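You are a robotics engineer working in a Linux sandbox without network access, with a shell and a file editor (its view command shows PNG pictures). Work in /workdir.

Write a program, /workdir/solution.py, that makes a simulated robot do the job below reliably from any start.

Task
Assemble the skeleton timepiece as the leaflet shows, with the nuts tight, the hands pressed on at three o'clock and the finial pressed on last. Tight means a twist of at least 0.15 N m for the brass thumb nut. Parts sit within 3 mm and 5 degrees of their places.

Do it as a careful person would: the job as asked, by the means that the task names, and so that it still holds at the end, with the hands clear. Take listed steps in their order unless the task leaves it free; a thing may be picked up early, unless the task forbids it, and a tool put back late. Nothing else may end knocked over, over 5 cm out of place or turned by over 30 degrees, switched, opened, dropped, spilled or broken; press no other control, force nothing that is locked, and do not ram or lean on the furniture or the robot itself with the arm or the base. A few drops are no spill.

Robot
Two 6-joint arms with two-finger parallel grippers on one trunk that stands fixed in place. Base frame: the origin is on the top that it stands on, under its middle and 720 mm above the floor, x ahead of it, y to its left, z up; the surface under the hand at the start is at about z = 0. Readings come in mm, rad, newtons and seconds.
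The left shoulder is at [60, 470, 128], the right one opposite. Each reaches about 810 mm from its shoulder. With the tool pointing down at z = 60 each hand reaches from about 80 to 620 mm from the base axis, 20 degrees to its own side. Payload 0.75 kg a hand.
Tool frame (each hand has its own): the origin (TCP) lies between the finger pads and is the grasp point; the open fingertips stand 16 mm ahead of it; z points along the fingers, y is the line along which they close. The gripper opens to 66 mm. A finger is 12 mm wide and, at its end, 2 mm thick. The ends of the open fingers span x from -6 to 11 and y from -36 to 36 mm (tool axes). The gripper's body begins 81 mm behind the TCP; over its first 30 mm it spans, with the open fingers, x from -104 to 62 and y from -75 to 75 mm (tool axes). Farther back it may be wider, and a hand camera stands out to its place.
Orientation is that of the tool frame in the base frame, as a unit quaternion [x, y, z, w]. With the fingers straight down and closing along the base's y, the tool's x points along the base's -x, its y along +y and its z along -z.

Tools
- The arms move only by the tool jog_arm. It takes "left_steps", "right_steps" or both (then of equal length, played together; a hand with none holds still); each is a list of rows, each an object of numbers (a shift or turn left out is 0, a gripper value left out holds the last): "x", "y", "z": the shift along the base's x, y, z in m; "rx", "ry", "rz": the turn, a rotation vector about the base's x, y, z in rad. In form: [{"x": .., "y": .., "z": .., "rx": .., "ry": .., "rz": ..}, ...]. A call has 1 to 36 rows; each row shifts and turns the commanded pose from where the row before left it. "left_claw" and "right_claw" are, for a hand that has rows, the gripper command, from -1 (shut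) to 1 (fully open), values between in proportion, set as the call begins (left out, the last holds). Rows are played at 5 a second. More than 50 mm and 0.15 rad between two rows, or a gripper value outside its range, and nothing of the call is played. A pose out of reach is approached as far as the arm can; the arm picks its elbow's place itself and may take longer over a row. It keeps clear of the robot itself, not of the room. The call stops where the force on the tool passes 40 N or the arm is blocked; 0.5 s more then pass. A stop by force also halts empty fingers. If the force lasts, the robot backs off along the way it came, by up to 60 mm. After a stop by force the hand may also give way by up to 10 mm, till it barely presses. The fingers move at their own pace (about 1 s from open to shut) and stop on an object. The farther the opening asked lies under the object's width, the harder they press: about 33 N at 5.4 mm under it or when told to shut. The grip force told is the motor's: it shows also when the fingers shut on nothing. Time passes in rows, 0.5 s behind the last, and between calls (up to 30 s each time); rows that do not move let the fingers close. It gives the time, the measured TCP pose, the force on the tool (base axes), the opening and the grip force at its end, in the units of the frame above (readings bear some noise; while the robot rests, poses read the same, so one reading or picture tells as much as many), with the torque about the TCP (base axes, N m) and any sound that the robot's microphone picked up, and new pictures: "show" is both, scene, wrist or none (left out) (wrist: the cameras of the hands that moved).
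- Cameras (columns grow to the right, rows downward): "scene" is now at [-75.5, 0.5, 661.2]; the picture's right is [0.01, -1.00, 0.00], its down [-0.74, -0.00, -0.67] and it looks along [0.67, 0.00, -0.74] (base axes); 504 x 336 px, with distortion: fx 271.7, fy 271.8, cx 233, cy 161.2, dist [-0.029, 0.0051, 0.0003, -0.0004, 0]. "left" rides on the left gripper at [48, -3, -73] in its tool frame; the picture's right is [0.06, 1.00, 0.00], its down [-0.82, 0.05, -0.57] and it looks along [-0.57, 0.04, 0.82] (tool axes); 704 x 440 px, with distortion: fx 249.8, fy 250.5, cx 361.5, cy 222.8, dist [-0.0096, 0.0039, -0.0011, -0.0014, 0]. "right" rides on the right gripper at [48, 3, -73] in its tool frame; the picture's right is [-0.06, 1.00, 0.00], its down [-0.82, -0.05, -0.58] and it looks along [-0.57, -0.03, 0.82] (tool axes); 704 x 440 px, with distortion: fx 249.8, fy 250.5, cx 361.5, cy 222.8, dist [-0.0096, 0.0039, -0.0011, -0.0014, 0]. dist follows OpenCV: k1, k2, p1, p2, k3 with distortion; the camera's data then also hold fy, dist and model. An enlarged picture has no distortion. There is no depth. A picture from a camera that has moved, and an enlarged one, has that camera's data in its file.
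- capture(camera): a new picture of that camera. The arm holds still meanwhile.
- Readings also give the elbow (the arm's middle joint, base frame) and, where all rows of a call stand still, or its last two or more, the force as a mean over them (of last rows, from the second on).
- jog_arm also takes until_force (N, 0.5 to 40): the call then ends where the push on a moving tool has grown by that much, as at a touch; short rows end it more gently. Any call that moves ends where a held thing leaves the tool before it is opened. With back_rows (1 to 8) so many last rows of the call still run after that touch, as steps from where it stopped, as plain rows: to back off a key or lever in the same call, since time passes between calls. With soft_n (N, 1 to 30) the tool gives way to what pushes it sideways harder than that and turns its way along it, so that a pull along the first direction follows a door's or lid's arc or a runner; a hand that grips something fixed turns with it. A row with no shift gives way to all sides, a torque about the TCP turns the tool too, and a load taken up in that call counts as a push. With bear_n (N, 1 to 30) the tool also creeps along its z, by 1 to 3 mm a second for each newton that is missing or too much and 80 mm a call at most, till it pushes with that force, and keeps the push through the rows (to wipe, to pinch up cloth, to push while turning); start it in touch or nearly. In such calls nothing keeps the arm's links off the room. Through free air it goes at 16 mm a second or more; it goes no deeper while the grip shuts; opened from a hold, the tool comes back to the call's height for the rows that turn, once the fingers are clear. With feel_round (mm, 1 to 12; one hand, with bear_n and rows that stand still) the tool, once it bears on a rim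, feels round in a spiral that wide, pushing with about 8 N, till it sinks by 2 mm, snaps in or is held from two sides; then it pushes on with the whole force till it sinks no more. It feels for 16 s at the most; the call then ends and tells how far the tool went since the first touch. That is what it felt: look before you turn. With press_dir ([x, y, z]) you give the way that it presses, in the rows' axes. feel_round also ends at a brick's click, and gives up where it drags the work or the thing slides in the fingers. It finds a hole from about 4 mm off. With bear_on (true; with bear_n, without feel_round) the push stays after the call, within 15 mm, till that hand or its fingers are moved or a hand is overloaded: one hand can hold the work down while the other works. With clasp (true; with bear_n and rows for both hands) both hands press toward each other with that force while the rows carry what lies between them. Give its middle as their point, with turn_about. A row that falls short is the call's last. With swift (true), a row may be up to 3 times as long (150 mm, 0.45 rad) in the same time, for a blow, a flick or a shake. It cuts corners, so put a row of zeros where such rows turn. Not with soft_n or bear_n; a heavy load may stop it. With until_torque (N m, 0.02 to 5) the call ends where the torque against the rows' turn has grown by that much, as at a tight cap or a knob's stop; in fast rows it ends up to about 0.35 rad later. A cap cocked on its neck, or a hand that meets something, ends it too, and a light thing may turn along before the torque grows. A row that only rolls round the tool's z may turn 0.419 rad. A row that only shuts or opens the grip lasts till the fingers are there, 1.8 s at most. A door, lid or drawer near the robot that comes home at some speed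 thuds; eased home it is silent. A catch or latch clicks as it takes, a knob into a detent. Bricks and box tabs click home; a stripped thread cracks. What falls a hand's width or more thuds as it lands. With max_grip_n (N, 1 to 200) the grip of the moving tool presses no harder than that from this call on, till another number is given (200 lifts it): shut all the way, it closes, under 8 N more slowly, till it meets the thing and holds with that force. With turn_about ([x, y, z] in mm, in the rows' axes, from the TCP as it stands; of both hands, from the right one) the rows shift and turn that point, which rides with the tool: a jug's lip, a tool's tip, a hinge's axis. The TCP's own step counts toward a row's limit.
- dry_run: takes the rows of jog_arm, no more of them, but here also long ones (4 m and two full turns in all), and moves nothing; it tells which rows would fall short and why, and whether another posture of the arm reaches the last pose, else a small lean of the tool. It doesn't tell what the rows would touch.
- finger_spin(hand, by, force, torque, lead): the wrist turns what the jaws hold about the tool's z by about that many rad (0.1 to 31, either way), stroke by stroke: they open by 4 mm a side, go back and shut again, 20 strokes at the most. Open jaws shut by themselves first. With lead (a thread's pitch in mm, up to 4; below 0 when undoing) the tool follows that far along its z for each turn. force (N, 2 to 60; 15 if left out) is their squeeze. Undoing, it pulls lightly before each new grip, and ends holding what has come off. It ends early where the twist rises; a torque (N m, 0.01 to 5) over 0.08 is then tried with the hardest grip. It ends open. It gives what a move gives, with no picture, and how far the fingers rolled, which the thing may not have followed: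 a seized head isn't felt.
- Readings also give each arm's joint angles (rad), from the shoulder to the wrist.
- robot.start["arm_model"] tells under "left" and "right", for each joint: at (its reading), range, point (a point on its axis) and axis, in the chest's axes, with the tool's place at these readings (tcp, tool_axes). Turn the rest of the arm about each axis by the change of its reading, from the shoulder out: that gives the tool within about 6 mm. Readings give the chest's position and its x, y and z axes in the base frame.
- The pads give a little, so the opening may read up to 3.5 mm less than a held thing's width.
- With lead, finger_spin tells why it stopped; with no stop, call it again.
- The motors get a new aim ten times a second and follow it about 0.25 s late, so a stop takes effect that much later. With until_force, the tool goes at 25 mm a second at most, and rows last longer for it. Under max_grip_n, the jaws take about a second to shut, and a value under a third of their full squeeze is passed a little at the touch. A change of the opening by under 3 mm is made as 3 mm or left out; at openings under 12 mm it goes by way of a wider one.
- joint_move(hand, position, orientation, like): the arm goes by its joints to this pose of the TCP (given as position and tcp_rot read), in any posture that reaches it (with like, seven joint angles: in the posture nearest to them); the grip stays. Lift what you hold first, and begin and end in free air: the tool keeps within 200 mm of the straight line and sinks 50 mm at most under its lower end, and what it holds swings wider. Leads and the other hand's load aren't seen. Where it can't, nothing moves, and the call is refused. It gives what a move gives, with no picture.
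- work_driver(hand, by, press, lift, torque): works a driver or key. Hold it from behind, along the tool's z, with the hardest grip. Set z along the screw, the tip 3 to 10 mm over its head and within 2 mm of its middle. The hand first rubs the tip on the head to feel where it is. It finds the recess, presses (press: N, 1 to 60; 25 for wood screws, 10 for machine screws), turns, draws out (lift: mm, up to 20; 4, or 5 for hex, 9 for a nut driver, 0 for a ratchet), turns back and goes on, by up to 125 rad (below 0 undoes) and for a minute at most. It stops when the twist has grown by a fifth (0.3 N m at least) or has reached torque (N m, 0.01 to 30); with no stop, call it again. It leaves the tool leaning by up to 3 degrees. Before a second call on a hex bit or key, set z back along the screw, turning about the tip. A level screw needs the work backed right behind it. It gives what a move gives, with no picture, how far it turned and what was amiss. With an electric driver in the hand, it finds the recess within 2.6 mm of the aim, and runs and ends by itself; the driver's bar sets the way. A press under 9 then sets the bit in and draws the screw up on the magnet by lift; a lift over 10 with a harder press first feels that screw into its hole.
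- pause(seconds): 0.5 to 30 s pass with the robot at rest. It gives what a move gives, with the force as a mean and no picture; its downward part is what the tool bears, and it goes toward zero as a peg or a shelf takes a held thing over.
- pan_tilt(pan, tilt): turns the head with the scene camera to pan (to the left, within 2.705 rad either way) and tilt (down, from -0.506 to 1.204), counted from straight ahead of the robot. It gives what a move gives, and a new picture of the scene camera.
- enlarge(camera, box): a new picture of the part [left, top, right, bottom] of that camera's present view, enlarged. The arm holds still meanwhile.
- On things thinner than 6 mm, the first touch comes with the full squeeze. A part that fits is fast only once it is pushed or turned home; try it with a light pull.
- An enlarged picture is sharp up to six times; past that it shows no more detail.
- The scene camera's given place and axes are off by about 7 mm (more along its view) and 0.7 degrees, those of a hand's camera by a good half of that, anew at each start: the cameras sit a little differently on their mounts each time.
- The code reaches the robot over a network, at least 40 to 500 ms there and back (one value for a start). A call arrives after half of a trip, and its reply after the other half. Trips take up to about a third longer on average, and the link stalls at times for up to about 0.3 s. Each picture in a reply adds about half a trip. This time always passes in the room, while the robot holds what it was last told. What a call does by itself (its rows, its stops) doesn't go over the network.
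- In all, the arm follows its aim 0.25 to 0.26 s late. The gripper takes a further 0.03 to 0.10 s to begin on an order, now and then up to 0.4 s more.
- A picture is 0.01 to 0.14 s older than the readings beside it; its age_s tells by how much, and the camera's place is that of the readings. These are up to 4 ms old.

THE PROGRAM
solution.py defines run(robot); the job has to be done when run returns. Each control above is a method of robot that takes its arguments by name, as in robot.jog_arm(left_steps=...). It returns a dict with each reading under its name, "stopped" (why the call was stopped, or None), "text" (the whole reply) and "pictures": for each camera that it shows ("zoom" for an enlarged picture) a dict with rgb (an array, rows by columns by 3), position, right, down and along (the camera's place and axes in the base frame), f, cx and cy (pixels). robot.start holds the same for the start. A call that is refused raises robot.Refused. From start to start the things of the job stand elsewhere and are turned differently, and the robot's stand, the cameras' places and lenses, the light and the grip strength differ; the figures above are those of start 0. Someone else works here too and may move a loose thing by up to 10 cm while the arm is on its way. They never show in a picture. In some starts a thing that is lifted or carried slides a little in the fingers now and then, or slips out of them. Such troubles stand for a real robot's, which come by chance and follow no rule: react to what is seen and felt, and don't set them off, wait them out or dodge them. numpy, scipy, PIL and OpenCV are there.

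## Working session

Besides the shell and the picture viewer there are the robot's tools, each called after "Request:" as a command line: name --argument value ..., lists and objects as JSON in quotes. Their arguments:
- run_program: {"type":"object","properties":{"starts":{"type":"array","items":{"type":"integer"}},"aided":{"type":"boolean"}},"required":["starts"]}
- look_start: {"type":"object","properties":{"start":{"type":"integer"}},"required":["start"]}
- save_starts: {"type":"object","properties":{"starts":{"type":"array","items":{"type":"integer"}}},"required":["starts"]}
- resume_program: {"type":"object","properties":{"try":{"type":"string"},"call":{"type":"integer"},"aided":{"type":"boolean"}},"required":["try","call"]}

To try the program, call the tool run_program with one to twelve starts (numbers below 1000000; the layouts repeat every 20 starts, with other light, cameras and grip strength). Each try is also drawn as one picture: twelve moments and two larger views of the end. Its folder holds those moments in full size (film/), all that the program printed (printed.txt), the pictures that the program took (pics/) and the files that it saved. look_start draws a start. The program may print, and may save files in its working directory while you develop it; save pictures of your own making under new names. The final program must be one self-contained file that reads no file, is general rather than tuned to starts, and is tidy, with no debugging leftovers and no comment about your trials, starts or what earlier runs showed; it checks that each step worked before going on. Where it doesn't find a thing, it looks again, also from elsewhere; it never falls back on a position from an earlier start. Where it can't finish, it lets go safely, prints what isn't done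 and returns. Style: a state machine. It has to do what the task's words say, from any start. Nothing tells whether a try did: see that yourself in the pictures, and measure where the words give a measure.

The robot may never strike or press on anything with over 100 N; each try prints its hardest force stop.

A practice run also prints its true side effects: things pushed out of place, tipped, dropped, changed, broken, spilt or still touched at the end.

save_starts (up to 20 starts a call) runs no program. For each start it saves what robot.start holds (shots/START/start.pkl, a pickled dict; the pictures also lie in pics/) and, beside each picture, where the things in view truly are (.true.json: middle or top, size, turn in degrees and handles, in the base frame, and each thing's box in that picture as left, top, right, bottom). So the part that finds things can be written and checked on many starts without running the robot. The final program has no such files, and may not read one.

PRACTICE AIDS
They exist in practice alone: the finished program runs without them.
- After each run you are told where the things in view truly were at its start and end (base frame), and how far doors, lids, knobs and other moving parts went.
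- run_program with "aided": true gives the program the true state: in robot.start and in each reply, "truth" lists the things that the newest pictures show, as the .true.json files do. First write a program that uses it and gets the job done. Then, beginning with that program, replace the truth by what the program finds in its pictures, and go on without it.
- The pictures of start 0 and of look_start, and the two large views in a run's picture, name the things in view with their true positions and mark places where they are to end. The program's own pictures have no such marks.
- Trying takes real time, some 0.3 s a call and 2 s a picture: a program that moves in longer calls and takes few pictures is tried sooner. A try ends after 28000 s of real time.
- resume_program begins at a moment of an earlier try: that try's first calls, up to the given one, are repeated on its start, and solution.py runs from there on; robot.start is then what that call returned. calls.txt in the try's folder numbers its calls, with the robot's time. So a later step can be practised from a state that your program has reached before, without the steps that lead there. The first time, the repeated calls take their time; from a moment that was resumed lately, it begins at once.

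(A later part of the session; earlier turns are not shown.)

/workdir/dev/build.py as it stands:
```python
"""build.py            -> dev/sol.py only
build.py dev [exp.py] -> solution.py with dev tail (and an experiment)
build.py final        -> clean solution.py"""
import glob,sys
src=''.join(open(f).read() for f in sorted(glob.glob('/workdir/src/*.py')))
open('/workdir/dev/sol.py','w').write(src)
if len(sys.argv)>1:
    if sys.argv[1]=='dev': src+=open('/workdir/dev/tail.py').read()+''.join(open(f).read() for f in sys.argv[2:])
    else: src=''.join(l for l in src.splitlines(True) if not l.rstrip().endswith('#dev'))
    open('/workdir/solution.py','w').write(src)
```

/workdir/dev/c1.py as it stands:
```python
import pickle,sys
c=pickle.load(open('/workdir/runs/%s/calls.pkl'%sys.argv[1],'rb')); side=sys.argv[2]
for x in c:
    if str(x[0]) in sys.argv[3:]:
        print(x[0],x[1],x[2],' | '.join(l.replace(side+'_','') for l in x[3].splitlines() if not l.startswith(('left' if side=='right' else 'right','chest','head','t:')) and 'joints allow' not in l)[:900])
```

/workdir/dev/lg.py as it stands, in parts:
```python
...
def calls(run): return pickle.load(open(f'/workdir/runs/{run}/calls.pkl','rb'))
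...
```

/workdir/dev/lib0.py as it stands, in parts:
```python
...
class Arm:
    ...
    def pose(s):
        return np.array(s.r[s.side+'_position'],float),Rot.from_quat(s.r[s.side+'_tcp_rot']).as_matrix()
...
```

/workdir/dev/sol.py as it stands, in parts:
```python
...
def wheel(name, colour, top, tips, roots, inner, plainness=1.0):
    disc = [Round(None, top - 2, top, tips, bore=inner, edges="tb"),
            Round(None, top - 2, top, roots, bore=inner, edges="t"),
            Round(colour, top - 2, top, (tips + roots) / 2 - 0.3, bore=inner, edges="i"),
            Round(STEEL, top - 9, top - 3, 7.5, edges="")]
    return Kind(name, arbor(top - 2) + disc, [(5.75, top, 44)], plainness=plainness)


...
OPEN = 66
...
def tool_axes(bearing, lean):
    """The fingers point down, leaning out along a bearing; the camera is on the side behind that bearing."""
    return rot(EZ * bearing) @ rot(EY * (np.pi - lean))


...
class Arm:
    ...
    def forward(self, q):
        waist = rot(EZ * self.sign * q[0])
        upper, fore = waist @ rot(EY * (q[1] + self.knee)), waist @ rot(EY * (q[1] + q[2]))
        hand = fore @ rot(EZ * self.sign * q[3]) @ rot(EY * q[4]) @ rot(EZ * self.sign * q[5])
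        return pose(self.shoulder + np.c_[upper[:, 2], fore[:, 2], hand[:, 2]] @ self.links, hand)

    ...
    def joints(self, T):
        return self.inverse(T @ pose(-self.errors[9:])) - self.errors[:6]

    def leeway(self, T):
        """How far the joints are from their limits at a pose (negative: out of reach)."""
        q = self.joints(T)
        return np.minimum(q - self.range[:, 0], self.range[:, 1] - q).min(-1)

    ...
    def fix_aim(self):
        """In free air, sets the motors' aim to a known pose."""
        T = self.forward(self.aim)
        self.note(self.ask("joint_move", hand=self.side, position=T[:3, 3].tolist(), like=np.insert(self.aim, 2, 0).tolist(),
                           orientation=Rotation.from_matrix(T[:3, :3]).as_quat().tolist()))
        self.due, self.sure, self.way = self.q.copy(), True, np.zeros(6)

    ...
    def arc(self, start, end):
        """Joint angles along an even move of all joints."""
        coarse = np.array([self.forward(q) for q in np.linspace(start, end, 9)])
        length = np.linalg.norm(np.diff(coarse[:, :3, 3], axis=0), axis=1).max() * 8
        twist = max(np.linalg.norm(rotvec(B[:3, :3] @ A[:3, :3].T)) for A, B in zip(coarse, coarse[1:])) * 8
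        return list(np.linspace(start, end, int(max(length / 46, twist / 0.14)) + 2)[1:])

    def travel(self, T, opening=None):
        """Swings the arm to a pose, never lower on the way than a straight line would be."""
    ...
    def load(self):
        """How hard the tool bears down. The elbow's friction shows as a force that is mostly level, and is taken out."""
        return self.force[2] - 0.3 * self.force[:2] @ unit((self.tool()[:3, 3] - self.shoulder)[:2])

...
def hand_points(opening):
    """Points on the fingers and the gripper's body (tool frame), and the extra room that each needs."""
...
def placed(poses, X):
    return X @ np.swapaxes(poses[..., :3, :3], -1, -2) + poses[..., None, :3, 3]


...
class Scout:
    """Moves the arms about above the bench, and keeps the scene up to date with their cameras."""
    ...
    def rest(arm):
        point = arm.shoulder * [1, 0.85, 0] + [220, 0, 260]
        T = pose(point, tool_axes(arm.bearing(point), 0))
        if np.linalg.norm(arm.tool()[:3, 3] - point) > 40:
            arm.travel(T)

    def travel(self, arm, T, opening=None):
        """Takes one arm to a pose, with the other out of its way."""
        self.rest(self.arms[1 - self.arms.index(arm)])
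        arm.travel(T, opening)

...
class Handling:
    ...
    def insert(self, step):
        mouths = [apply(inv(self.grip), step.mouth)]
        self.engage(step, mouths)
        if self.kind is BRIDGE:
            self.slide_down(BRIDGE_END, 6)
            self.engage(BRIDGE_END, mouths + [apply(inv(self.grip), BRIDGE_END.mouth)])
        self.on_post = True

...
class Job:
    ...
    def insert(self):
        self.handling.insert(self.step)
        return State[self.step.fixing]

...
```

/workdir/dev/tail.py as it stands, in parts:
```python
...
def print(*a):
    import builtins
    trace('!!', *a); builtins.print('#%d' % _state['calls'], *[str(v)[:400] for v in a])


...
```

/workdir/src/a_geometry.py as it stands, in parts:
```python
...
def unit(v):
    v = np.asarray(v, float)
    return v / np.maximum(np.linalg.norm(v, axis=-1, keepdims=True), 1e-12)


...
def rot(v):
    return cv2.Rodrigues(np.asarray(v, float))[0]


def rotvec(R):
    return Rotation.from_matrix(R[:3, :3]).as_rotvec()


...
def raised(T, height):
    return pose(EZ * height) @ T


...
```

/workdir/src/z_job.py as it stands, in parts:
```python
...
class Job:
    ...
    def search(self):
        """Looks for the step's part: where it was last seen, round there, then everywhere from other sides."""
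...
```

```bash
cd /workdir && grep -E "==|!!" runs/040_start17/trace.txt | tail -22 | cut -c1-170; awk -F'[# ]' '$2>=640' runs/040_start17/trace.txt | cut -c1-170 | head -90
```

```text
#429 == bell stem right final cost 1.01 pitch 20 h 25.00
#462 == brass pillar left final cost 1.26 pitch -10 h 17.00
#497 == brass pillar left relay cost 40.63 pitch 60 h 22.50
#517 == brass pillar right final cost 0.89 pitch -10 h 17.00
#521 !! step 9, pick: it is not where it was
#531 == brass pillar right final cost 7.45 pitch 60 h 17.00
#544 !! step 9, pick: the fingers were stopped on their way down
#554 == brass pillar right final cost 6.74 pitch -50 h 17.00
#557 !! step 9, pick: it is not where it was
#565 !! stopped jog_arm stopped in row 8 (right hand): the force on the tool passed its limit at 55 N (the readings are from after the stop); the commanded pose is now th
#565 !! step 9, search: stopped in row 8 (right hand): the force on the tool passed its limit at 55 N (the readings are from after the stop); the commanded pose is now th
#693 == brass pillar right final cost 7.63 pitch -50 h 17.00
#723 == steel bell right final cost 5.20 pitch 10 h 7.00
#779 == bridge bar left final cost 2.70 pitch 10 h 1.00
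#823 !! step 11, insert: the plate is not where it was
#846 == bridge bar left final cost 6.77 pitch 20 h 7.00
#902 !! step 11, insert: the plate is not where it was
#919 == bridge bar left final cost 4.98 pitch 10 h 7.00
#922 !! stopped jog_arm stopped in row 3 (left hand): the arm was blocked (hand on something outside); the commanded pose is now the measured one
#922 !! step 11, pick: stopped in row 3 (left hand): the arm was blocked (hand on something outside); the commanded pose is now the measured one
#1123 !! not done: bridge bar, brass thumb nut, brass thumb nut, brass thumb nut, clock face, hour hand, minute hand, finial
#1123 !! calls 1123 robot time 1746.00 wall 3748 cpu 589
#693 == brass pillar right final cost 7.63 pitch -50 h 17.00
#696 find 0.91 [109.1 -35.8 8.7] [-0.5 -1.1 0.6] 90.18
#698 find 0.89 [109. -35.6 8.4] [-0.1 0.1 -0.2] 90.05
#701 reach 2 0.60 [-0.7 -1. 1.5] 0.59
#703 shut 12.20 14 [0.2 -1.1 1.1] [0.3 0.2 2.8]
#705 held 0.86 pad [-1.4 -0.2 -0.1] turn [-0.9 0.1 -1.1] opening 12.20
#708 offset [-0.2 1.1 22.3] tilt [-0.2 0.1 0.3] [0. 0.3 2.8]
#710 offset [0.9 -0.4 6.6] tilt [0.1 0. -0. ] [0.6 1.6 3.4]
#712 offset [0.7 -0.1 6.1] tilt [0.1 -0. 0. ] [1. 2.6 -2.4]
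#714 offset [0.5 -0.3 6. ] tilt [-0. 0.1 0.2] [-0.2 -0.4 -2. ]
#716 offset [-0.4 -0.8 -8.4] tilt [0.1 1.8 0.2] [-2.4 -3.1 0.7]
#718 plate 0.93 235 [-1. -0.4 0.2] [0. -0.5 0.7]
#718 offset [0.2 1. -62.3] tilt [0.8 0.1 -0.1] [0.7 0.2 3. ]
#722 check 0.86 [0.8 0.5 -0.7] [0.3 0.2 0. ] [([396.0, -105.0, 59.0], 44.0, 180)]
#723 == steel bell right final cost 5.20 pitch 10 h 7.00
#726 find 1.02 [489.7 -251.3 9.5] [0.1 -0.2 -0.5] 0.06
#728 find 0.99 [489.8 -251.5 9.7] [0.1 -0.3 0.2] 0.41
#730 reach 2 0.60 [-1.4 -0.6 -2.9] 1.96
#731 reach 2 0.60 [-0.5 -0.5 0.5] -4.77
#733 reach 0 0.60 [-0.8 0.4 1.6] -0.75
#734 reach 0 0.60 [0.3 -0.7 2.2] -1.36
#735 reach 0 0 [0.3 0.2 0.6] 1.86
#736 shut 51.30 52 [-0.1 0.1 0.4] [-1.7 0.5 4.3]
#738 held 1.00 pad [-1. -0.3 -1.3] turn [0. -1. -0.] opening 51.30
#741 offset [0.9 -4.7 17.7] tilt [-0.3 -0. -0.4] [0.8 0.7 2.2]
#743 offset [1. -0.3 7.4] tilt [0.1 -0.2 0.3] [1.3 0.4 2.5]
#745 offset [-0.7 -0.7 5.8] tilt [0.3 0.4 0.3] [-6.7 -7.3 -4.4]
#747 offset [1.4 1.7 9.6] tilt [0.4 -0.6 0.3] [4.6 5.4 2. ]
#749 offset [-0.6 -0.3 11.9] tilt [0.3 0.1 0.3] [-10.8 -11.2 -3.4]
#751 offset [0.3 0.4 2.7] tilt [0.3 0.7 0.4] [-2.7 -2. 2. ]
#753 offset [-0.8 -1. -10.8] tilt [-0.3 3. 0.4] [-12.2 -12.8 -2.2]
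#755 held 1.11 pad [-0.1 -0. 0.4] turn [-0. -1.4 0. ] opening 51.30
#755 offset [0.6 0.3 -13.4] tilt [0.5 -1.2 0.2] [12.3 12.6 1.4]
#759 check 1.17 [1. -0.4 6.5] [-0. 0.1 -0. ] [([457.0, -50.0, 78.0], -45.0, 0)]
#763 find 1.19 [461.7 -44.4 75.6] [-0.3 -0.2 0. ] 0.50
#765 find 1.11 [461.7 -44.6 67.8] [0.1 -0.3 -7.7] 0.16
#767 reach 21.98 0.60 [-0.2 0.2 2.1] 1.92
#769 reach 2 0.60 [-0.1 -1.3 -1.1] -5.26
#771 shut 51.30 52 [-0.7 0.4 -0.3] [6.2 6.6 -0.2]
#772 offset [0.6 -0.2 -13.2] tilt [0.1 -0.8 0.1] [6.2 6.6 -0.2]
#774 offset [-0.8 -0.8 -10. ] tilt [0.1 -0. -0.1] [-11. -11.2 -3. ]
#778 check 1.10 [-0.6 0.4 -0.7] [0. -0.3 0. ] [([455.0, -50.0, 78.0], -45.0, 0)]
#779 == bridge bar left final cost 2.70 pitch 10 h 1.00
#783 find 0.77 [285.2 5.1 19.4] [1.4 0.9 0.6] 1.00
#785 find 0.80 [287.8 4.2 12.8] [2.5 -0.9 -6.6] 1.38
#787 reach 16.55 0.60 [0.1 -8.1 -1.9] 3.67
#788 reach 16.55 0.60 [-0.3 -5.2 2. ] 0.51
#789 reach 16.55 0 [-0.2 -5.8 6.9] 0.58
#791 reach 2 0.60 [-1.9 4.6 0.3] 3.60
#792 reach 2 0.60 [-1.3 0.2 2.1] 0.47
#793 reach 2 0 [-1.5 2.8 -1. ] 3.39
#795 reach 0 0.60 [0.3 -0.4 1.4] 4.70
#796 reach 0 0.60 [-0.1 0.2 1.4] 1.14
#797 reach 0 0 [-0.1 0.1 1.7] 1.38
#798 shut 19.60 20 [-0.6 -0.7 -1.8] [-1. 2.6 2. ]
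#800 held 0.73 pad [-4. 0.2 -5.2] turn [0.3 -0.8 -0.3] opening 19.60
#803 held 0.79 pad [-0.8 -0.2 -0.1] turn [0.4 0.3 -0.1] opening 19.60
#803 plate 0.93 70 [0.2 0.5 4.9] [-0. -0.4 0.5]
#803 offset [-4.5 2.2 19.6] tilt [0.3 1.5 -0.7] [14. -16.3 1.2]
#805 offset [-7.6 6.6 10.6] tilt [0.4 -0. -0.8] [12. -15.4 -0.5]
#807 held 0.84 pad [-1. -0.1 0.1] turn [0. 0.2 -0. ] opening 19.60
#807 offset [0.8 -3.9 12.3] tilt [-0.1 -0.8 -0.4] [-10.8 15.2 -8.7]
#809 plate 0.90 79 [-0. -0. -0.8] [-0.1 -0.3 0.6]
#809 offset [-1.1 -1.2 -2.1] tilt [1.1 -0.1 -0.3] [8. -11.1 -0.7]
#811 offset [2. -5.4 13.7] tilt [-0.2 -0.9 -0.3] [-6.8 9.1 -7.7]
#813 offset [-1.3 -1.3 -4.3] tilt [1.1 0. -0.2] [9. -9.9 -2.1]
#815 plate 0.97 85 [0.3 -0. 1. ] [-0. -0.4 0.6]
#815 offset [2. -6.8 20.6] tilt [-0.8 -1.3 -0.4] [-7. 10.9 -6.9]
#817 plate 0.89 80 [-0.2 0. -1.1] [-0.1 -0.3 0.6]
#817 offset [-2. -0. -5.1] tilt [1.5 0.2 -0.2] [10.5 -12.1 -0.1]
#819 plate 0.96 91 [0.1 -0.2 1.2] [-0.1 -0.3 0.6]
#819 offset [3. -6.9 19.3] tilt [-0.7 -1.5 -0.2] [0.4 0.3 -2.2]
#821 held 0.86 pad [0. 0.2 0.1] turn [-0. 6.7 1.1] opening 19.80
#821 plate 0.77 106 [0.3 0.1 -1.7] [-0. -0.1 0.6]
#821 offset [-1.6 0.1 -10.8] tilt [7.5 -1.1 -1.4] [18.1 -22.2 2.1]
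#823 held 0.78 pad [1.4 0.1 -0.3] turn [-0.3 1. -0. ] opening 19.80
#823 plate 0.15 122 [2.7 -0.1 0.1] [-0. -0.2 0.5]
#823 !! step 11, insert: the plate is not where it was
#827 held 0.76 pad [-0.1 -0.4 0.4] turn [-0.1 -3.4 -1.6] opening 19.60
#846 == bridge bar left final cost 6.77 pitch 20 h 7.00
#850 find 0.83 [285.4 -99.3 17.8] [-4.6 10.7 7.8] 2.27
#852 find 0.82 [285.9 -100.1 17.5] [0.5 -0.8 -0.3] 2.30
#854 reach 9.76 0.60 [-0.6 5.5 -6.2] 4.27
#855 reach 9.76 0.60 [-1.8 1.3 -3.3] 3.49
#856 reach 9.76 0 [0.4 -2.7 -1.3] -0.02
#858 reach 2 0.60 [-0.9 0.5 0.6] 0.95
#860 reach 0 0.60 [-0. -0.3 1.6] 0.15
#861 reach 0 0.60 [0.2 -0.5 1.7] 0.86
#862 reach 0 0 [0.2 -0.4 1.6] -0.15
#863 shut 19.60 20 [-0.8 -1. -1.3] [1.6 -4.6 2.9]
```

```bash
cd /workdir && grep friction runs/040_start*/trace.txt | cut -c10-100; python dev/c1.py 040_start17 left 786 787 788 804 806 808 810 812 814 816 | cut -c1-420; python dev/c1.py 040_start17 right 563 564 565 543 544| cut -c1-620; for s in 1 2 4 10 12 13 16 17; do python - <<EOF
import pickle,re
c=pickle.load(open('/workdir/runs/040_start$s/calls.pkl','rb'))
print($s,[(x[0],re.search(r'\(row \d+: ([^;]*);[^)]*',x[3]).group(0)[8:70]) for x in c if 'out of reach' in x[3] and re.search(r'\(row \d+: ([^;]*);',x[3])][:6], sum('out of reach' in x[3] for x in c))
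EOF
done
```

```text
start1/trace.txt:#30 friction [5. 11.8 7.9 2.6 2.1 3.3]
start1/trace.txt:#57 friction [5.6 13.7 6.2 2.2 2.3 5.3]
start10/trace.txt:#30 friction [5.3 11.8 6.4 1.5 2.1 5. ]
start10/trace.txt:#57 friction [5.3 14.9 6.2 1.5 3.3 4.5]
start12/trace.txt:#34 friction [5.1 12.6 7.8 2. 2.7 4. ]
start12/trace.txt:#63 friction [3.8 13.6 8.8 1.9 2.1 4.6]
start13/trace.txt:#30 friction [4.5 10.4 8.6 2. 2.1 5.5]
start13/trace.txt:#57 friction [5.6 14. 6.2 1.8 2.6 3.8]
start16/trace.txt:#30 friction [4.6 13.4 6.2 2.1 2.4 3.6]
start16/trace.txt:#57 friction [5.3 10.3 9.6 2.3 2.1 4.1]
start17/trace.txt:#30 friction [5.6 9.7 9.7 1.8 2.1 5. ]
start17/trace.txt:#57 friction [5.1 11.5 7.6 2.3 2.1 4. ]
start2/trace.txt:#30 friction [5.9 12.9 7.9 2. 2.2 4.5]
start2/trace.txt:#57 friction [5.2 16. 6.2 1.7 3.4 3.7]
start4/trace.txt:#30 friction [3.5 14.3 6.2 2.3 3.4 3.4]
start4/trace.txt:#57 friction [4.7 12.9 6.5 1.5 2.2 3.9]
786 jog_arm {} position: [280.0, 2.0, 30.7] | tcp_rot: [0.697, 0.71, -0.065, 0.078] | wrist_force: [1.7, -2.8, 2.0] | torque: [0.08, 0.1, 0.09] | grip_width: 32.8 | gripper_force: 0.1 | joint angles: [1.105, 0.548, 0.0, 1.457, 0.087, 0.948, -0.492] | elbow: [153.2, 284.9, 353.0] | stops so far: 1, the hardest at 55 N
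787 jog_arm {} position: [283.5, -8.0, 41.6] | tcp_rot: [0.7, 0.707, -0.064, 0.074] | wrist_force: [-3.4, 10.1, 0.5] | torque: [-0.09, 0.0, -0.09] | grip_width: 32.8 | gripper_force: 0.0 | joint angles: [1.107, 0.572, 0.0, 1.375, 0.086, 1.014, -0.492] | elbow: [155.1, 280.0, 347.9] | stops so far: 1, the hardest at 55 N
788 jog_arm {} position: [283.0, -5.4, 45.5] | tcp_rot: [0.7, 0.708, -0.058, 0.064] | wrist_force: [-2.7, 8.0, -2.0] | torque: [-0.07, 0.02, -0.06] | grip_width: 32.8 | gripper_force: 0.1 | joint angles: [1.107, 0.572, 0.0, 1.36, 0.077, 1.052, -0.487] | elbow: [155.1, 280.0, 347.9] | stops so far: 1, the hardest at 55 N
804 jog_arm {} position: [386.9, 16.5, 150.9] | tcp_rot: [0.702, 0.705, -0.058, 0.082] | wrist_force: [12.0, -15.4, -0.5] | torque: [0.01, 0.13, 0.08] | grip_width: 19.6 | gripper_force: 26.3 | joint angles: [0.913, 0.623, 0.0, 0.915, 0.096, 1.426, -0.661] | elbow: [197.0, 293.2, 337.0] | stops so far: 1, the hardest at 55 N
806 jog_arm {} position: [395.6, 7.5, 152.6] | tcp_rot: [0.701, 0.705, -0.057, 0.092] | wrist_force: [-10.8, 15.2, -8.7] | torque: [-0.09, -0.04, -0.11] | grip_width: 19.6 | gripper_force: 25.8 | joint angles: [0.913, 0.668, 0.0, 0.833, 0.089, 1.443, -0.654] | elbow: [202.0, 286.0, 327.1] | stops so far: 1, the hardest at 55 N
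808 jog_arm {} position: [393.9, 10.6, 136.9] | tcp_rot: [0.7, 0.708, -0.054, 0.081] | wrist_force: [8.0, -11.1, -0.7] | torque: [0.12, 0.0, 0.0] | grip_width: 19.6 | gripper_force: 25.8 | joint angles: [0.913, 0.668, 0.0, 0.88, 0.086, 1.415, -0.653] | elbow: [202.0, 286.1, 326.1] | stops so far: 1, the hardest at 55 N
810 jog_arm {} position: [396.5, 6.6, 153.9] | tcp_rot: [0.7, 0.705, -0.056, 0.096] | wrist_force: [-6.8, 9.1, -7.7] | torque: [0.0, -0.13, -0.06] | grip_width: 19.6 | gripper_force: 26.0 | joint angles: [0.913, 0.668, 0.0, 0.829, 0.086, 1.438, -0.653] | elbow: [202.0, 285.9, 327.0] | stops so far: 1, the hardest at 55 N
812 jog_arm {} position: [393.7, 10.6, 134.3] | tcp_rot: [0.699, 0.708, -0.054, 0.082] | wrist_force: [9.0, -9.9, -2.1] | torque: [-0.01, 0.06, -0.01] | grip_width: 19.6 | gripper_force: 26.5 | joint angles: [0.913, 0.668, 0.0, 0.89, 0.087, 1.408, -0.653] | elbow: [202.0, 285.9, 327.0] | stops so far: 1, the hardest at 55 N
814 jog_arm {} position: [396.5, 5.3, 161.7] | tcp_rot: [0.7, 0.705, -0.059, 0.1] | wrist_force: [-7.0, 10.9, -6.9] | torque: [0.12, -0.01, -0.04] | grip_width: 19.6 | gripper_force: 26.0 | joint angles: [0.913, 0.667, 0.0, 0.806, 0.089, 1.454, -0.653] | elbow: [202.0, 285.9, 327.0] | stops so far: 1, the hardest at 55 N
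816 jog_arm {} position: [393.0, 11.8, 133.7] | tcp_rot: [0.7, 0.708, -0.053, 0.078] | wrist_force: [10.5, -12.1, -0.1] | torque: [0.09, 0.06, -0.02] | grip_width: 19.6 | gripper_force: 25.9 | joint angles: [0.913, 0.668, 0.0, 0.892, 0.084, 1.414, -0.653] | elbow: [202.0, 285.9, 327.0] | stops so far: 1, the hardest at 55 N
543 jog_arm {} position: [127.6, -53.1, 126.0] | tcp_rot: [0.926, -0.255, 0.257, 0.106] | wrist_force: [0.2, 0.2, 2.3] | torque: [-0.14, 0.07, 0.01] | grip_width: 27.0 | gripper_force: 0.1 | joint angles: [1.606, 0.478, 0.0, 1.333, -0.428, 1.7, -0.976] | elbow: [52.9, -279.0, 367.0] | right hand out of reach, approached as far as the arm can: row 1 (row 1: the arm would meet the robot's body; short by 4.0 mm and 0.0 rad)
544 jog_arm {} position: [127.6, -53.1, 125.8] | tcp_rot: [0.926, -0.255, 0.257, 0.106] | wrist_force: [-1.4, 0.2, 1.4] | torque: [-0.11, 0.07, 0.02] | grip_width: 27.0 | gripper_force: 0.1 | joint angles: [1.606, 0.48, 0.0, 1.333, -0.428, 1.7, -0.976] | elbow: [52.9, -279.0, 367.0] | right hand out of reach, approached as far as the arm can: row 1 (row 1: the arm would meet the robot's body; short by 4.0 mm and 0.0 rad)
563 jog_arm {'left_claw': 1.0} position: [150.5, -122.3, 172.1] | tcp_rot: [-0.071, 0.884, -0.243, -0.394] | wrist_force: [2.2, 2.7, 1.1] | torque: [-0.11, -0.05, -0.05] | grip_width: 66.1 | gripper_force: 0.1 | joint angles: [1.107, 0.539, 0.0, 1.262, 0.478, 2.189, 1.049] | elbow: [152.0, -286.9, 355.0]
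565 jog_arm {} position: [98.4, -186.1, 106.0] | tcp_rot: [-0.138, 0.751, -0.196, -0.616] | wrist_force: [-1.8, -2.9, 0.6] | torque: [0.06, -0.12, -0.13] | grip_width: 66.1 | gripper_force: 0.0 | joint angles: [1.058, 0.585, 0.0, 1.747, 0.654, 2.082, 0.588] | elbow: [166.0, -283.0, 344.9] | stops so far: 1, the hardest at 55 N | stopped in row 8 (right hand): the force on the tool passed its limit at 55 N (the readings are from after the stop); the commanded pose is now the measured one
1 [] 0
2 [] 0
4 [] 0
10 [(1139, ' the arm is stretched; short by 11.0 mm and 0.017 rad')] 1
12 [] 0
13 [(236, "the arm would meet the robot's body; short by 10.0 mm and 0.0 "), (238, "the arm would meet the robot's body; short by 44.0 mm and 0.01"), (240, "the arm would meet the robot's body; short by 3.0 mm and 0.0 r"), (241, "the arm would meet the robot's body; short by 3.0 mm and 0.0 r"), (244, "the arm would meet the robot's body; short by 6.0 mm and 0.017"), (245, "the arm would meet the robot's body; short by 5.0 mm and 0.017")] 71
16 [] 0
17 [(510, "the arm would meet the robot's body; short by 31.0 mm and 0.01"), (512, "the arm would meet the robot's body; short by 5.0 mm and 0.0 r"), (513, "the arm would meet the robot's body; short by 5.0 mm and 0.0 r"), (514, "the arm would meet the robot's body; short by 29.0 mm and 0.01"), (516, "the arm would meet the robot's body; short by 5.0 mm and 0.0 r"), (518, ' joint 5 at its end (1 is at the shoulder); short by 22.0 mm a')] 27
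```

```bash
cd /workdir
cat > dev/e_body.py <<'EOF'


def _experiment(robot):
    import re
    scout = Scout(robot); left, right = scout.arms
    for arm in scout.arms: scout.rest(arm)
    def save(name, data): cv2.imwrite(name + '.jpg', np.asarray(data['rgb'])[..., ::-1])
    left.travel(pose([330, 150, 260], tool_axes(np.pi + 0.2, 0.5)), OPEN); save('body1', robot.capture(camera='left')['pictures']['left'])
    left.travel(pose([380, 400, 200], tool_axes(np.pi - 0.1, 0.6)), OPEN); save('body2', robot.capture(camera='left')['pictures']['left'])
    scout.rest(left); left.fix_aim()
    rng, out, t0 = np.random.default_rng(int(robot.start['left_position'][0] * 10)), [], _time.time()
    arm = left
    while _time.time() - t0 < 200 and len(out) < 900:
        if rng.random() < 0.5: p = np.array([rng.uniform(20, 300), rng.uniform(-120, 300), rng.choice([20, 20, 60, 160])])
        else: p = np.array([rng.uniform(40, 340), rng.uniform(250, 640), rng.choice([20, 20, 60, 160])])
        R = rot(rng.uniform(0, 1.05) * np.r_[unit(rng.normal(size=2)), 0]) @ tool_axes(rng.uniform(-np.pi, np.pi), 0)
        T = pose(p, R); H = raised(T, 300 - p[2])
        if arm.leeway(T) < 0.08 or arm.leeway(H) < 0.02: continue
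        path = arm.arc(arm.aim, arm.joints(H)); path = path[::-1][::3][::-1]
        poses = [arm.forward(arm.aim)] + [arm.forward(q) for q in path] + [T]
        rows = [dict(zip(("x", "y", "z", "rx", "ry", "rz"), map(float, np.r_[(B[:3, 3] - A[:3, 3]) / 1000, rotvec(B[:3, :3] @ A[:3, :3].T)]))) for A, B in zip(poses, poses[1:])]
        try: text = robot.dry_run(left_steps=rows)['text']
        except robot.Refused as e: text = 'REFUSED ' + str(e)
        out.append((T, len(rows), text))
    _pk.dump(out, open('body.pkl', 'wb')); print(len(out), 'dry runs')
EOF
python dev/build.py dev dev/e_body.py; for r in 040_start* ; do :; done; grep -hE "held .* pad" runs/040_start*/trace.txt runs/038_start*/trace.txt | awk '{gsub(/[\[\]]/,""); if ($5*$5+$7*$7>5) print}' | wc -l;  for f in runs/040_start*/trace.txt runs/038_start*/trace.txt runs/024_start*/trace.txt; do grep -E "held .* pad|^#[0-9]* shut|^#[0-9]* ==" $f | awk -v f=$f '{gsub(/[\[\]]/,""); if ($2=="==") k=$3" "$4; else if ($2=="shut") s=substr($1,2); else if ($5*$5+$7*$7>6) print substr(f,6,11), k, $1, "after shut", substr($1,2)-s, "sup",$3, "pad", $5,$6,$7, "turn", $9,$10,$11}'; done
```

```text
20
040_start1/ third wheel #234 after shut 1 sup 0.90 pad 2.6 0.4 0.5 turn 0.1 0.4 -0.
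040_start10 brass pillar #448 after shut 2 sup 0.82 pad -2.3 0.1 -0.9 turn 1.1 -0.2 -1.9
040_start10 brass thumb #1092 after shut 2 sup 1.03 pad -3.8 -0.1 2.7 turn -1.5 -0.6 1.7
040_start17 bridge bar #800 after shut 2 sup 0.73 pad -4. 0.2 -5.2 turn 0.3 -0.8 -0.3
040_start17 bridge bar #868 after shut 5 sup 0.84 pad -6. 0.1 2.7 turn 0.2 1.1 -0.2
040_start17 bridge bar #890 after shut 27 sup 0.69 pad -3.6 0. 3.5 turn 0.1 8.9 -0.1
040_start17 bridge bar #906 after shut 43 sup 0.77 pad 6. -0. -2. turn -0.1 6.1 0.6
040_start2/ fourth wheel #240 after shut 2 sup 0.84 pad -2.7 0. -0.9 turn 0.8 -0.2 0.3
040_start2/ bridge bar #455 after shut 2 sup 0.89 pad -2.6 -0.1 -1.1 turn 0.3 -0.5 -0.1
040_start2/ minute hand #1216 after shut 2 sup 0.81 pad -3.6 0.1 -1. turn 0.7 -1.6 -0.1
038_start13 hour hand #197 after shut 43 sup 0.71 pad -3.1 -0. -1.4 turn -0.3 -0.8 -0.1
038_start13 finial right #307 after shut 42 sup 0.76 pad -3. -0. -1.6 turn -0. -4.3 0.1
038_start17 minute hand #218 after shut 2 sup 0.71 pad -2.9 0.4 -0.5 turn 0.9 -0.1 -0.8
038_start7/ finial right #541 after shut 44 sup 0.78 pad -4.9 0.1 -2. turn -0.3 -6.1 0.
038_start9/ minute hand #217 after shut 38 sup 0.83 pad 4.4 -0. -0.1 turn 0.2 3.5 -0.6
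038_start9/ finial right #371 after shut 2 sup 0.79 pad -2.5 -0.1 -0.3 turn 0.1 -0.6 -0.
024_start13 center wheel #192 after shut 2 sup 0.82 pad 2.7 0.1 0.1 turn -0.3 -0.2 0.1
024_start13 escape wheel #307 after shut 21 sup 0.39 pad -2.1 -1. 1.5 turn -0.2 3. 0.2
024_start13 pallet anchor #343 after shut 17 sup 0.44 pad -1. 1.8 5.5 turn 0.1 4.4 1.8
024_start13 bridge bar #518 after shut 17 sup 0.64 pad -0.1 0.2 -3. turn 0.3 1.5 0.2
024_start6/ steel bell #450 after shut 2 sup 0.84 pad 1.7 0.1 -3. turn 0.3 -1.8 0.
024_start6/ steel bell #455 after shut 7 sup 0.80 pad -0.7 0.2 4.3 turn -0.8 3.1 -0.1
024_start7/ pallet anchor #319 after shut 13 sup 0.43 pad -1.3 -0.2 2.4 turn -0.4 6.6 0.6
024_start7/ pallet anchor #335 after shut 29 sup 0.47 pad 2.2 -0.2 -4.6 turn 0.1 -3.2 0.6
024_start7/ pallet anchor #359 after shut 53 sup 0.69 pad -0.6 0.3 3.6 turn 1.1 -1.7 3.1
024_start7/ bridge bar #520 after shut 19 sup 0.58 pad -2.5 0.2 -0.4 turn -0.1 -1.7 -0.3
```

Request:
run_program --starts '[0]' --aided true

```text
start 0: the program ran to its end; ended at 110 s after 720 calls; force stops 0; side effects: none; picture: runs/041_start0/film.png
truly, at the start (base frame, mm): mainspring barrel middle [544.0, 378.0, 29.0], turned -170.0 degrees; center wheel middle [367.0, 378.0, 32.0], turned -173.0 degrees; third wheel middle [466.0, 286.0, 32.0], turned 130.0 degrees; fourth wheel middle [447.0, 178.0, 32.0], turned 26.0 degrees; escape wheel middle [366.0, 255.0, 32.0], turned -90.0 degrees; pallet anchor middle [331.0, 197.0, 32.0], turned -90.0 degrees; brass pillar middle [306.0, 335.0, 33.0], turned -90.0 degrees; brass pillar middle [221.0, 150.0, 33.0], turned 66.0 degrees; bridge bar middle [281.0, 0.0, 24.0], turned -90.0 degrees; clock face middle [404.0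, -383.0, 17.0], turned -66.0 degrees; bell stem middle [379.0, -190.0, 35.0], turned -122.0 degrees; steel bell middle [481.0, -270.0, 20.0], turned -90.0 degrees; brass thumb nut middle [257.0, -182.0, 17.0], turned 125.0 degrees; brass thumb nut middle [326.0, -260.0, 17.0], turned -90.0 degrees; brass thumb nut middle [316.0, -375.0, 17.0], turned 177.0 degrees; short hour pointer middle [506.0, -158.0, 15.0], turned 28.0 degrees
truly, at the end (base frame, mm): mainspring barrel middle [544.0, 378.0, 29.0], turned -170.0 degrees; center wheel middle [367.0, 378.0, 32.0], turned -173.0 degrees; third wheel middle [466.0, 286.0, 32.0], turned 130.0 degrees; fourth wheel middle [447.0, 178.0, 32.0], turned 26.0 degrees; escape wheel middle [366.0, 255.0, 32.0], turned -90.0 degrees; pallet anchor middle [331.0, 197.0, 32.0], turned -90.0 degrees; brass pillar middle [306.0, 335.0, 33.0], turned -90.0 degrees; brass pillar middle [221.0, 150.0, 33.0], turned 66.0 degrees; bridge bar middle [281.0, 0.0, 24.0], turned -90.0 degrees; clock face middle [404.0, -383.0, 17.0], turned -66.0 degrees; bell stem middle [379.0, -190.0, 35.0], turned -122.0 degrees; steel bell middle [481.0, -270.0, 20.0], turned -90.0 degrees; brass thumb nut middle [257.0, -182.0, 17.0], turned 125.0 degrees; brass thumb nut middle [326.0, -260.0, 17.0], turned -90.0 degrees; brass thumb nut middle [316.0, -375.0, 17.0], turned 177.0 degrees; short hour pointer middle [506.0, -158.0, 15.0], turned 28.0 degrees
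#720 710 dry runs
#720 calls 720 robot time 18.6 wall 230 cpu 3
```

```bash
cd /workdir && python - <<'EOF'
import cv2,pickle,collections,re,numpy as np
a,b=[cv2.imread('runs/041_start0/body%d.jpg'%i) for i in (1,2)]
cv2.imwrite('view/m.png',np.hstack([a,b]))
o=pickle.load(open('runs/041_start0/body.pkl','rb'))
print(collections.Counter(re.sub(r'[\d.]+','#',t)[:170] for _,_,t in o).most_common(12))
EOF
```

```text
[('every row is in reach', 579), ("left hand would fall short: row # (row #: the arm would meet the robot's body; short by # mm and # rad; no clear posture reaches the last pose from here)", 62), ("left hand would fall short: row # (row #: the arm would meet the robot's body; short by # mm and # rad; no clear posture reaches the last pose from here; it does with the", 51), ('left hand would fall short: row # (row #: joint # at its end (# is at the shoulder); short by # mm and # rad; another posture of the arm reaches the last pose)', 11), ('left hand would fall short: row # (row #: joint # at its end (# is at the shoulder); short by # mm and # rad; no clear posture reaches the last pose from here; it does wi', 4), ("left hand would fall short: row #, # (row #: the arm would meet the robot's body; short by # mm and # rad; no clear posture reaches the last pose from here)", 2), ("left hand would fall short: row #, # (row #: the arm would meet the robot's body; short by # mm and # rad; no clear posture reaches the last pose from here; it does with ", 1)]
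```

View /workdir/view/m.png

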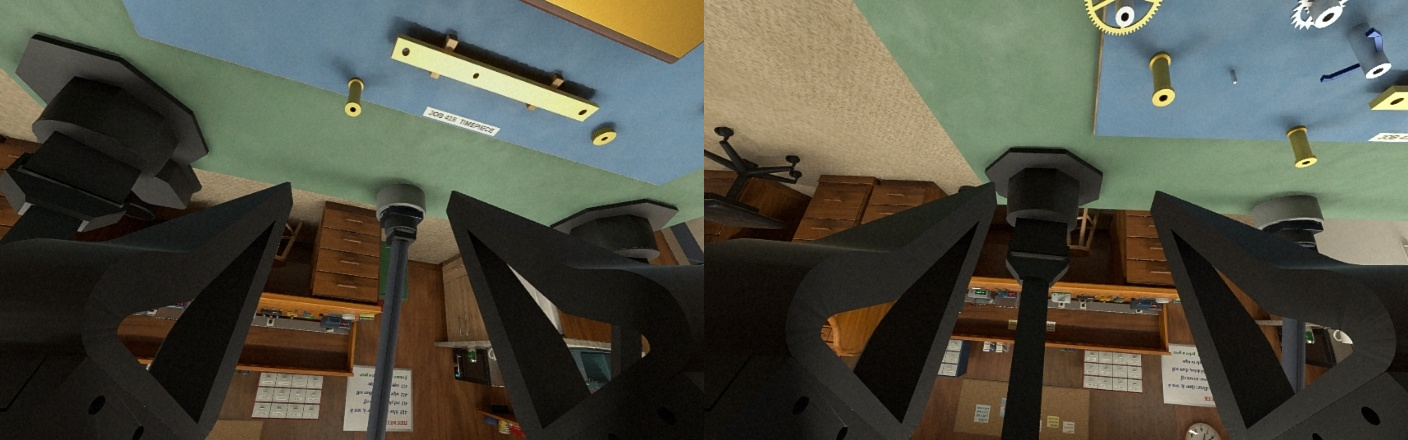

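```bash
cd /workdir && python dev/build.py && cat > /tmp/b1.py <<'EOF'
import sys; sys.path.insert(0,'/workdir/dev')
from sol import *
import pickle,re
np.set_printoptions(suppress=True,precision=2,linewidth=170)
o=pickle.load(open('/workdir/runs/041_start0/body.pkl','rb'))
T=np.array([x[0] for x in o]); body=np.array(["body" in x[2] for x in o]); ok=np.array(['every' in x[2] for x in o])
print([x[2][:120] for x in o if 'joint' in x[2]][:5])
X,room=hand_points(30)
X=np.vstack([X,[[0,0,z] for z in (-150,-200)]])
H=placed(T,X)
for name,sel in ('mid',T[:,1,3]<270),('base',T[:,1,3]>=270):
    s=sel&(body|ok); y=body[s]; print(name,s.sum(),y.sum())
    res=[]
    for pts,lab in (H[s],'hand'),(placed(T[s],np.array([[0,0,z] for z in (16,0,-40,-80,-120,-160,-200.)])),'axis'),(placed(T[s],np.array([[0,0,z] for z in (16,0,-40,-80.)])),'tip'):
      for cx in (range(-120,61,20) if name=='mid' else (40,60,80)):
        for top in (0,60,128,200,300,700):
          for hy in ((0,100,200,470) if name=='mid' else (0,)):
            c=np.array([cx,0 if name=='mid' else 470])
            d=np.sqrt((pts[...,0]-c[0])**2+np.maximum(abs(pts[...,1]-c[1])-hy,0)**2+np.maximum(pts[...,2]-top,0)**2).min(1)
            err=[(((d<r)!=y).sum(),r) for r in range(20,260,5)]
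            res.append((min(err),lab,cx,top,hy,round(d[y].max()),round(d[~y].min())))
    for r in sorted(res)[:6]: print(r)
EOF
python /tmp/b1.py
```

```text
['left hand would fall short: row 9 (row 9: joint 6 at its end (1 is at the shoulder); short by 79.0 mm and 0.0 rad; anoth', 'left hand would fall short: row 10 (row 10: joint 6 at its end (1 is at the shoulder); short by 258.0 mm and 0.0 rad; an', 'left hand would fall short: row 7 (row 7: joint 6 at its end (1 is at the shoulder); short by 98.0 mm and 0.0 rad; no cl', 'left hand would fall short: row 6 (row 6: joint 6 at its end (1 is at the shoulder); short by 92.0 mm and 0.0 rad; anoth', 'left hand would fall short: row 5 (row 5: joint 6 at its end (1 is at the shoulder); short by 127.0 mm and 0.0 rad; anot']
mid 338 20
((np.int64(12), 55), 'axis', 0, 0, 100, 212, 31)
((np.int64(12), 55), 'tip', 0, 0, 100, 212, 31)
((np.int64(12), 60), 'hand', 20, 0, 0, 264, 16)
((np.int64(12), 75), 'axis', 0, 200, 0, 286, 54)
((np.int64(12), 75), 'axis', 20, 60, 0, 276, 54)
((np.int64(12), 75), 'axis', 20, 128, 0, 276, 54)
base 357 96
((np.int64(23), 115), 'hand', 80, 0, 0, 164, 83)
((np.int64(23), 125), 'hand', 60, 0, 0, 167, 100)
((np.int64(25), 90), 'hand', 80, 60, 0, 108, 61)
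((np.int64(25), 135), 'hand', 40, 0, 0, 172, 115)
((np.int64(26), 85), 'hand', 60, 60, 0, 115, 68)
((np.int64(26), 100), 'hand', 40, 60, 0, 125, 71)
```

```bash
cd /workdir && cat > /tmp/b2.py <<'EOF'
import sys; sys.path.insert(0,'/workdir/dev')
from sol import *
import pickle,re
np.set_printoptions(suppress=True,precision=0,linewidth=170)
o=pickle.load(open('/workdir/runs/041_start0/body.pkl','rb'))
for T,n,t in o:
    if 'body' in t and T[1,3]<270:
        short=float(re.search(r'short by ([\d.]+)',t).group(1))
        print(T[:3,3],'z',T[:3,2]*100,'x',T[:3,0]*100,'short',short,'stop at z',T[2,3]+short)
print()
for T,n,t in o:
    if 'every' in t and T[1,3]<270 and T[0,3]<110 and abs(T[1,3])<110: print(T[:3,3],'z',T[:3,2]*100,'x',T[:3,0]*100)
r=[(np.hypot(T[0,3]-60,T[1,3]-470),T[2,3],'body' in t,np.degrees(np.arcsin(T[:2,2]@unit(T[:2,3]-[60,470])))) for T,n,t in o if T[1,3]>=270 and 'joint' not in t]
r=np.array(r)
for lo in range(80,300,20):
    s=(r[:,0]>=lo)&(r[:,0]<lo+20)
    print(lo,[(int((s&z).sum()),int((s&z&(r[:,2]>0)).sum())) for z in (r[:,1]<30,r[:,1]==60,r[:,1]>100)], 'bad leans',np.sort(r[s&(r[:,2]>0)&(r[:,1]<30),3])[[0,-1]] if (s&(r[:,2]>0)&(r[:,1]<30)).any() else '', 'ok',np.sort(r[s&(r[:,2]==0)&(r[:,1]<30),3])[[0,-1]] if (s&(r[:,2]==0)&(r[:,1]<30)).any() else '')
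EOF
python /tmp/b2.py
```

```text
[ 33. 270.  60.] z [-67. -22. -71.] x [-10. -92.  38.] short 8.0 stop at z 68.0
[54. 40. 20.] z [-25.   2. -97.] x [-93.  28.  24.] short 73.0 stop at z 93.0
[ 58. 259.  20.] z [-58. -28. -76.] x [ 11. -96.  27.] short 31.0 stop at z 51.0
[ 98. -85. 160.] z [ 80. -29. -52.] x [-36.  46. -81.] short 5.0 stop at z 165.0
[24. 27. 20.] z [ 67.   9. -73.] x [-49.  80. -35.] short 35.0 stop at z 55.0
[39. 89. 20.] z [ 18.   2. -98.] x [-41.  91.  -5.] short 12.0 stop at z 32.0
[101.  62.  20.] z [ 68. -30. -67.] x [  0. -91.  42.] short 34.0 stop at z 54.0
[51. 80. 20.] z [ 15.   9. -99.] x [-66.  75.  -3.] short 74.0 stop at z 94.0
[103. -40.  20.] z [ -3. -55. -83.] x [ -9. -83.  55.] short 18.0 stop at z 38.0
[29. 67. 60.] z [   4.    6. -100.] x [ 23. -97.  -5.] short 9.0 stop at z 69.0
[115. -87.  60.] z [ 50. -40. -77.] x [ 39. -68.  61.] short 61.0 stop at z 121.0
[ 90. -23.  20.] z [ -2. -14. -99.] x [98. 20. -5.] short 76.0 stop at z 96.0
[21. 74. 60.] z [ 32. -30. -90.] x [ 37.  91. -17.] short 189.0 stop at z 249.0
[80. 46. 20.] z [-18.   8. -98.] x [ 91.  38. -14.] short 25.0 stop at z 45.0
[ 52. -21.  20.] z [-74. -23. -63.] x [ 40.  60. -70.] short 83.0 stop at z 103.0
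[86. -2. 20.] z [-18.  -4. -98.] x [-54. -83.  14.] short 40.0 stop at z 60.0
[48. 58. 20.] z [ 83. -13. -54.] x [46. 70. 55.] short 53.0 stop at z 73.0
[ 26.   6. 160.] z [ 37. -11. -92.] x [-92.   8. -38.] short 122.0 stop at z 282.0
[169. 246.  20.] z [-38. -62. -69.] x [ 74. -65.  17.] short 23.0 stop at z 43.0
[55. 53. 20.] z [-82. -22. -53.] x [-52.  68.  53.] short 17.0 stop at z 37.0

[ 37. 109.  60.] z [ 54. -39. -75.] x [-33.  73. -61.]
[86. 80. 60.] z [  9.  15. -98.] x [-63.  78.   7.]
[ 81. -36. 160.] z [-12. -59. -80.] x [-93. -21.  29.]
[97. 41. 20.] z [ 55. -60. -58.] x [75. 67.  3.]
[105.  99.  20.] z [ -9.   6. -99.] x [ -7. 100.   7.]
[75. 66. 60.] z [-11. -10. -99.] x [ 49. -87.   3.]
[105.  58. 160.] z [-11. -84. -53.] x [ 80.  24. -54.]
[ 72.  44. 160.] z [ -7. -45. -89.] x [-92. -32.  24.]
[ 87. 102. 160.] z [  4. -14. -99.] x [ 21. -97.  15.]
[ 77. 109.  20.] z [ 12. -23. -96.] x [ 31. -91.  26.]
[ 80. 102. 160.] z [-33. -16. -93.] x [ 73.  58. -36.]
[83. 46. 20.] z [  -9.   -4. -100.] x [-99.   7.   9.]
[104.  35. 160.] z [-34. -15. -93.] x [ 93.   6. -35.]
[ 53.  48. 160.] z [-32.  -8. -94.] x [-80. -51.  32.]
[98. 49. 20.] z [ 41. -44. -80.] x [90.  7. 42.]
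[91. 87. 20.] z [ 25.   9. -96.] x [96. 13. 26.]
[59. 55. 60.] z [-19. -17. -97.] x [-98.   9.  17.]
[109.  72. 160.] z [  4.  14. -99.] x [ 7. 99. 14.]
[106. -16.  60.] z [-79. -25. -57.] x [ 56.  10. -82.]
[ 90.  30. 160.] z [ 13. -23. -96.] x [ 71. -66.  25.]
[39. 51. 60.] z [-17.  -1. -99.] x [-61. -79.  11.]
[ 23.  50. 160.] z [ -9.   9. -99.] x [ 97. -22. -11.]
[86. 73. 60.] z [  -4.   -8. -100.] x [-100.    4.    3.]
[83. 52. 20.] z [-37. -11. -92.] x [ 30.  93. -23.]
[ 75.  77. 160.] z [-48. -65. -59.] x [-88.  36.  32.]
[37. 87. 20.] z [-49. -59. -64.] x [ 68.  20. -71.]
80 [(6, 6), (4, 4), (3, 0)] bad leans [-13.  10.] ok 
100 [(12, 12), (2, 2), (8, 0)] bad leans [-4. 28.] ok 
120 [(10, 10), (6, 6), (5, 1)] bad leans [-5. 29.] ok 
140 [(16, 14), (10, 8), (14, 0)] bad leans [-11.  39.] ok [-12. -12.]
160 [(23, 13), (6, 0), (6, 0)] bad leans [-11.  34.] ok [-14.   5.]
180 [(20, 5), (10, 3), (10, 0)] bad leans [ 6. 26.] ok [-22.  22.]
200 [(10, 1), (9, 0), (12, 0)] bad leans [22. 22.] ok [-23.  14.]
220 [(22, 0), (11, 1), (8, 0)] bad leans  ok [-23.  28.]
240 [(12, 0), (9, 0), (7, 0)] bad leans  ok [-11.  32.]
260 [(11, 0), (8, 0), (14, 0)] bad leans  ok [-23.  38.]
280 [(11, 0), (7, 0), (7, 0)] bad leans  ok [-22.   3.]
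```

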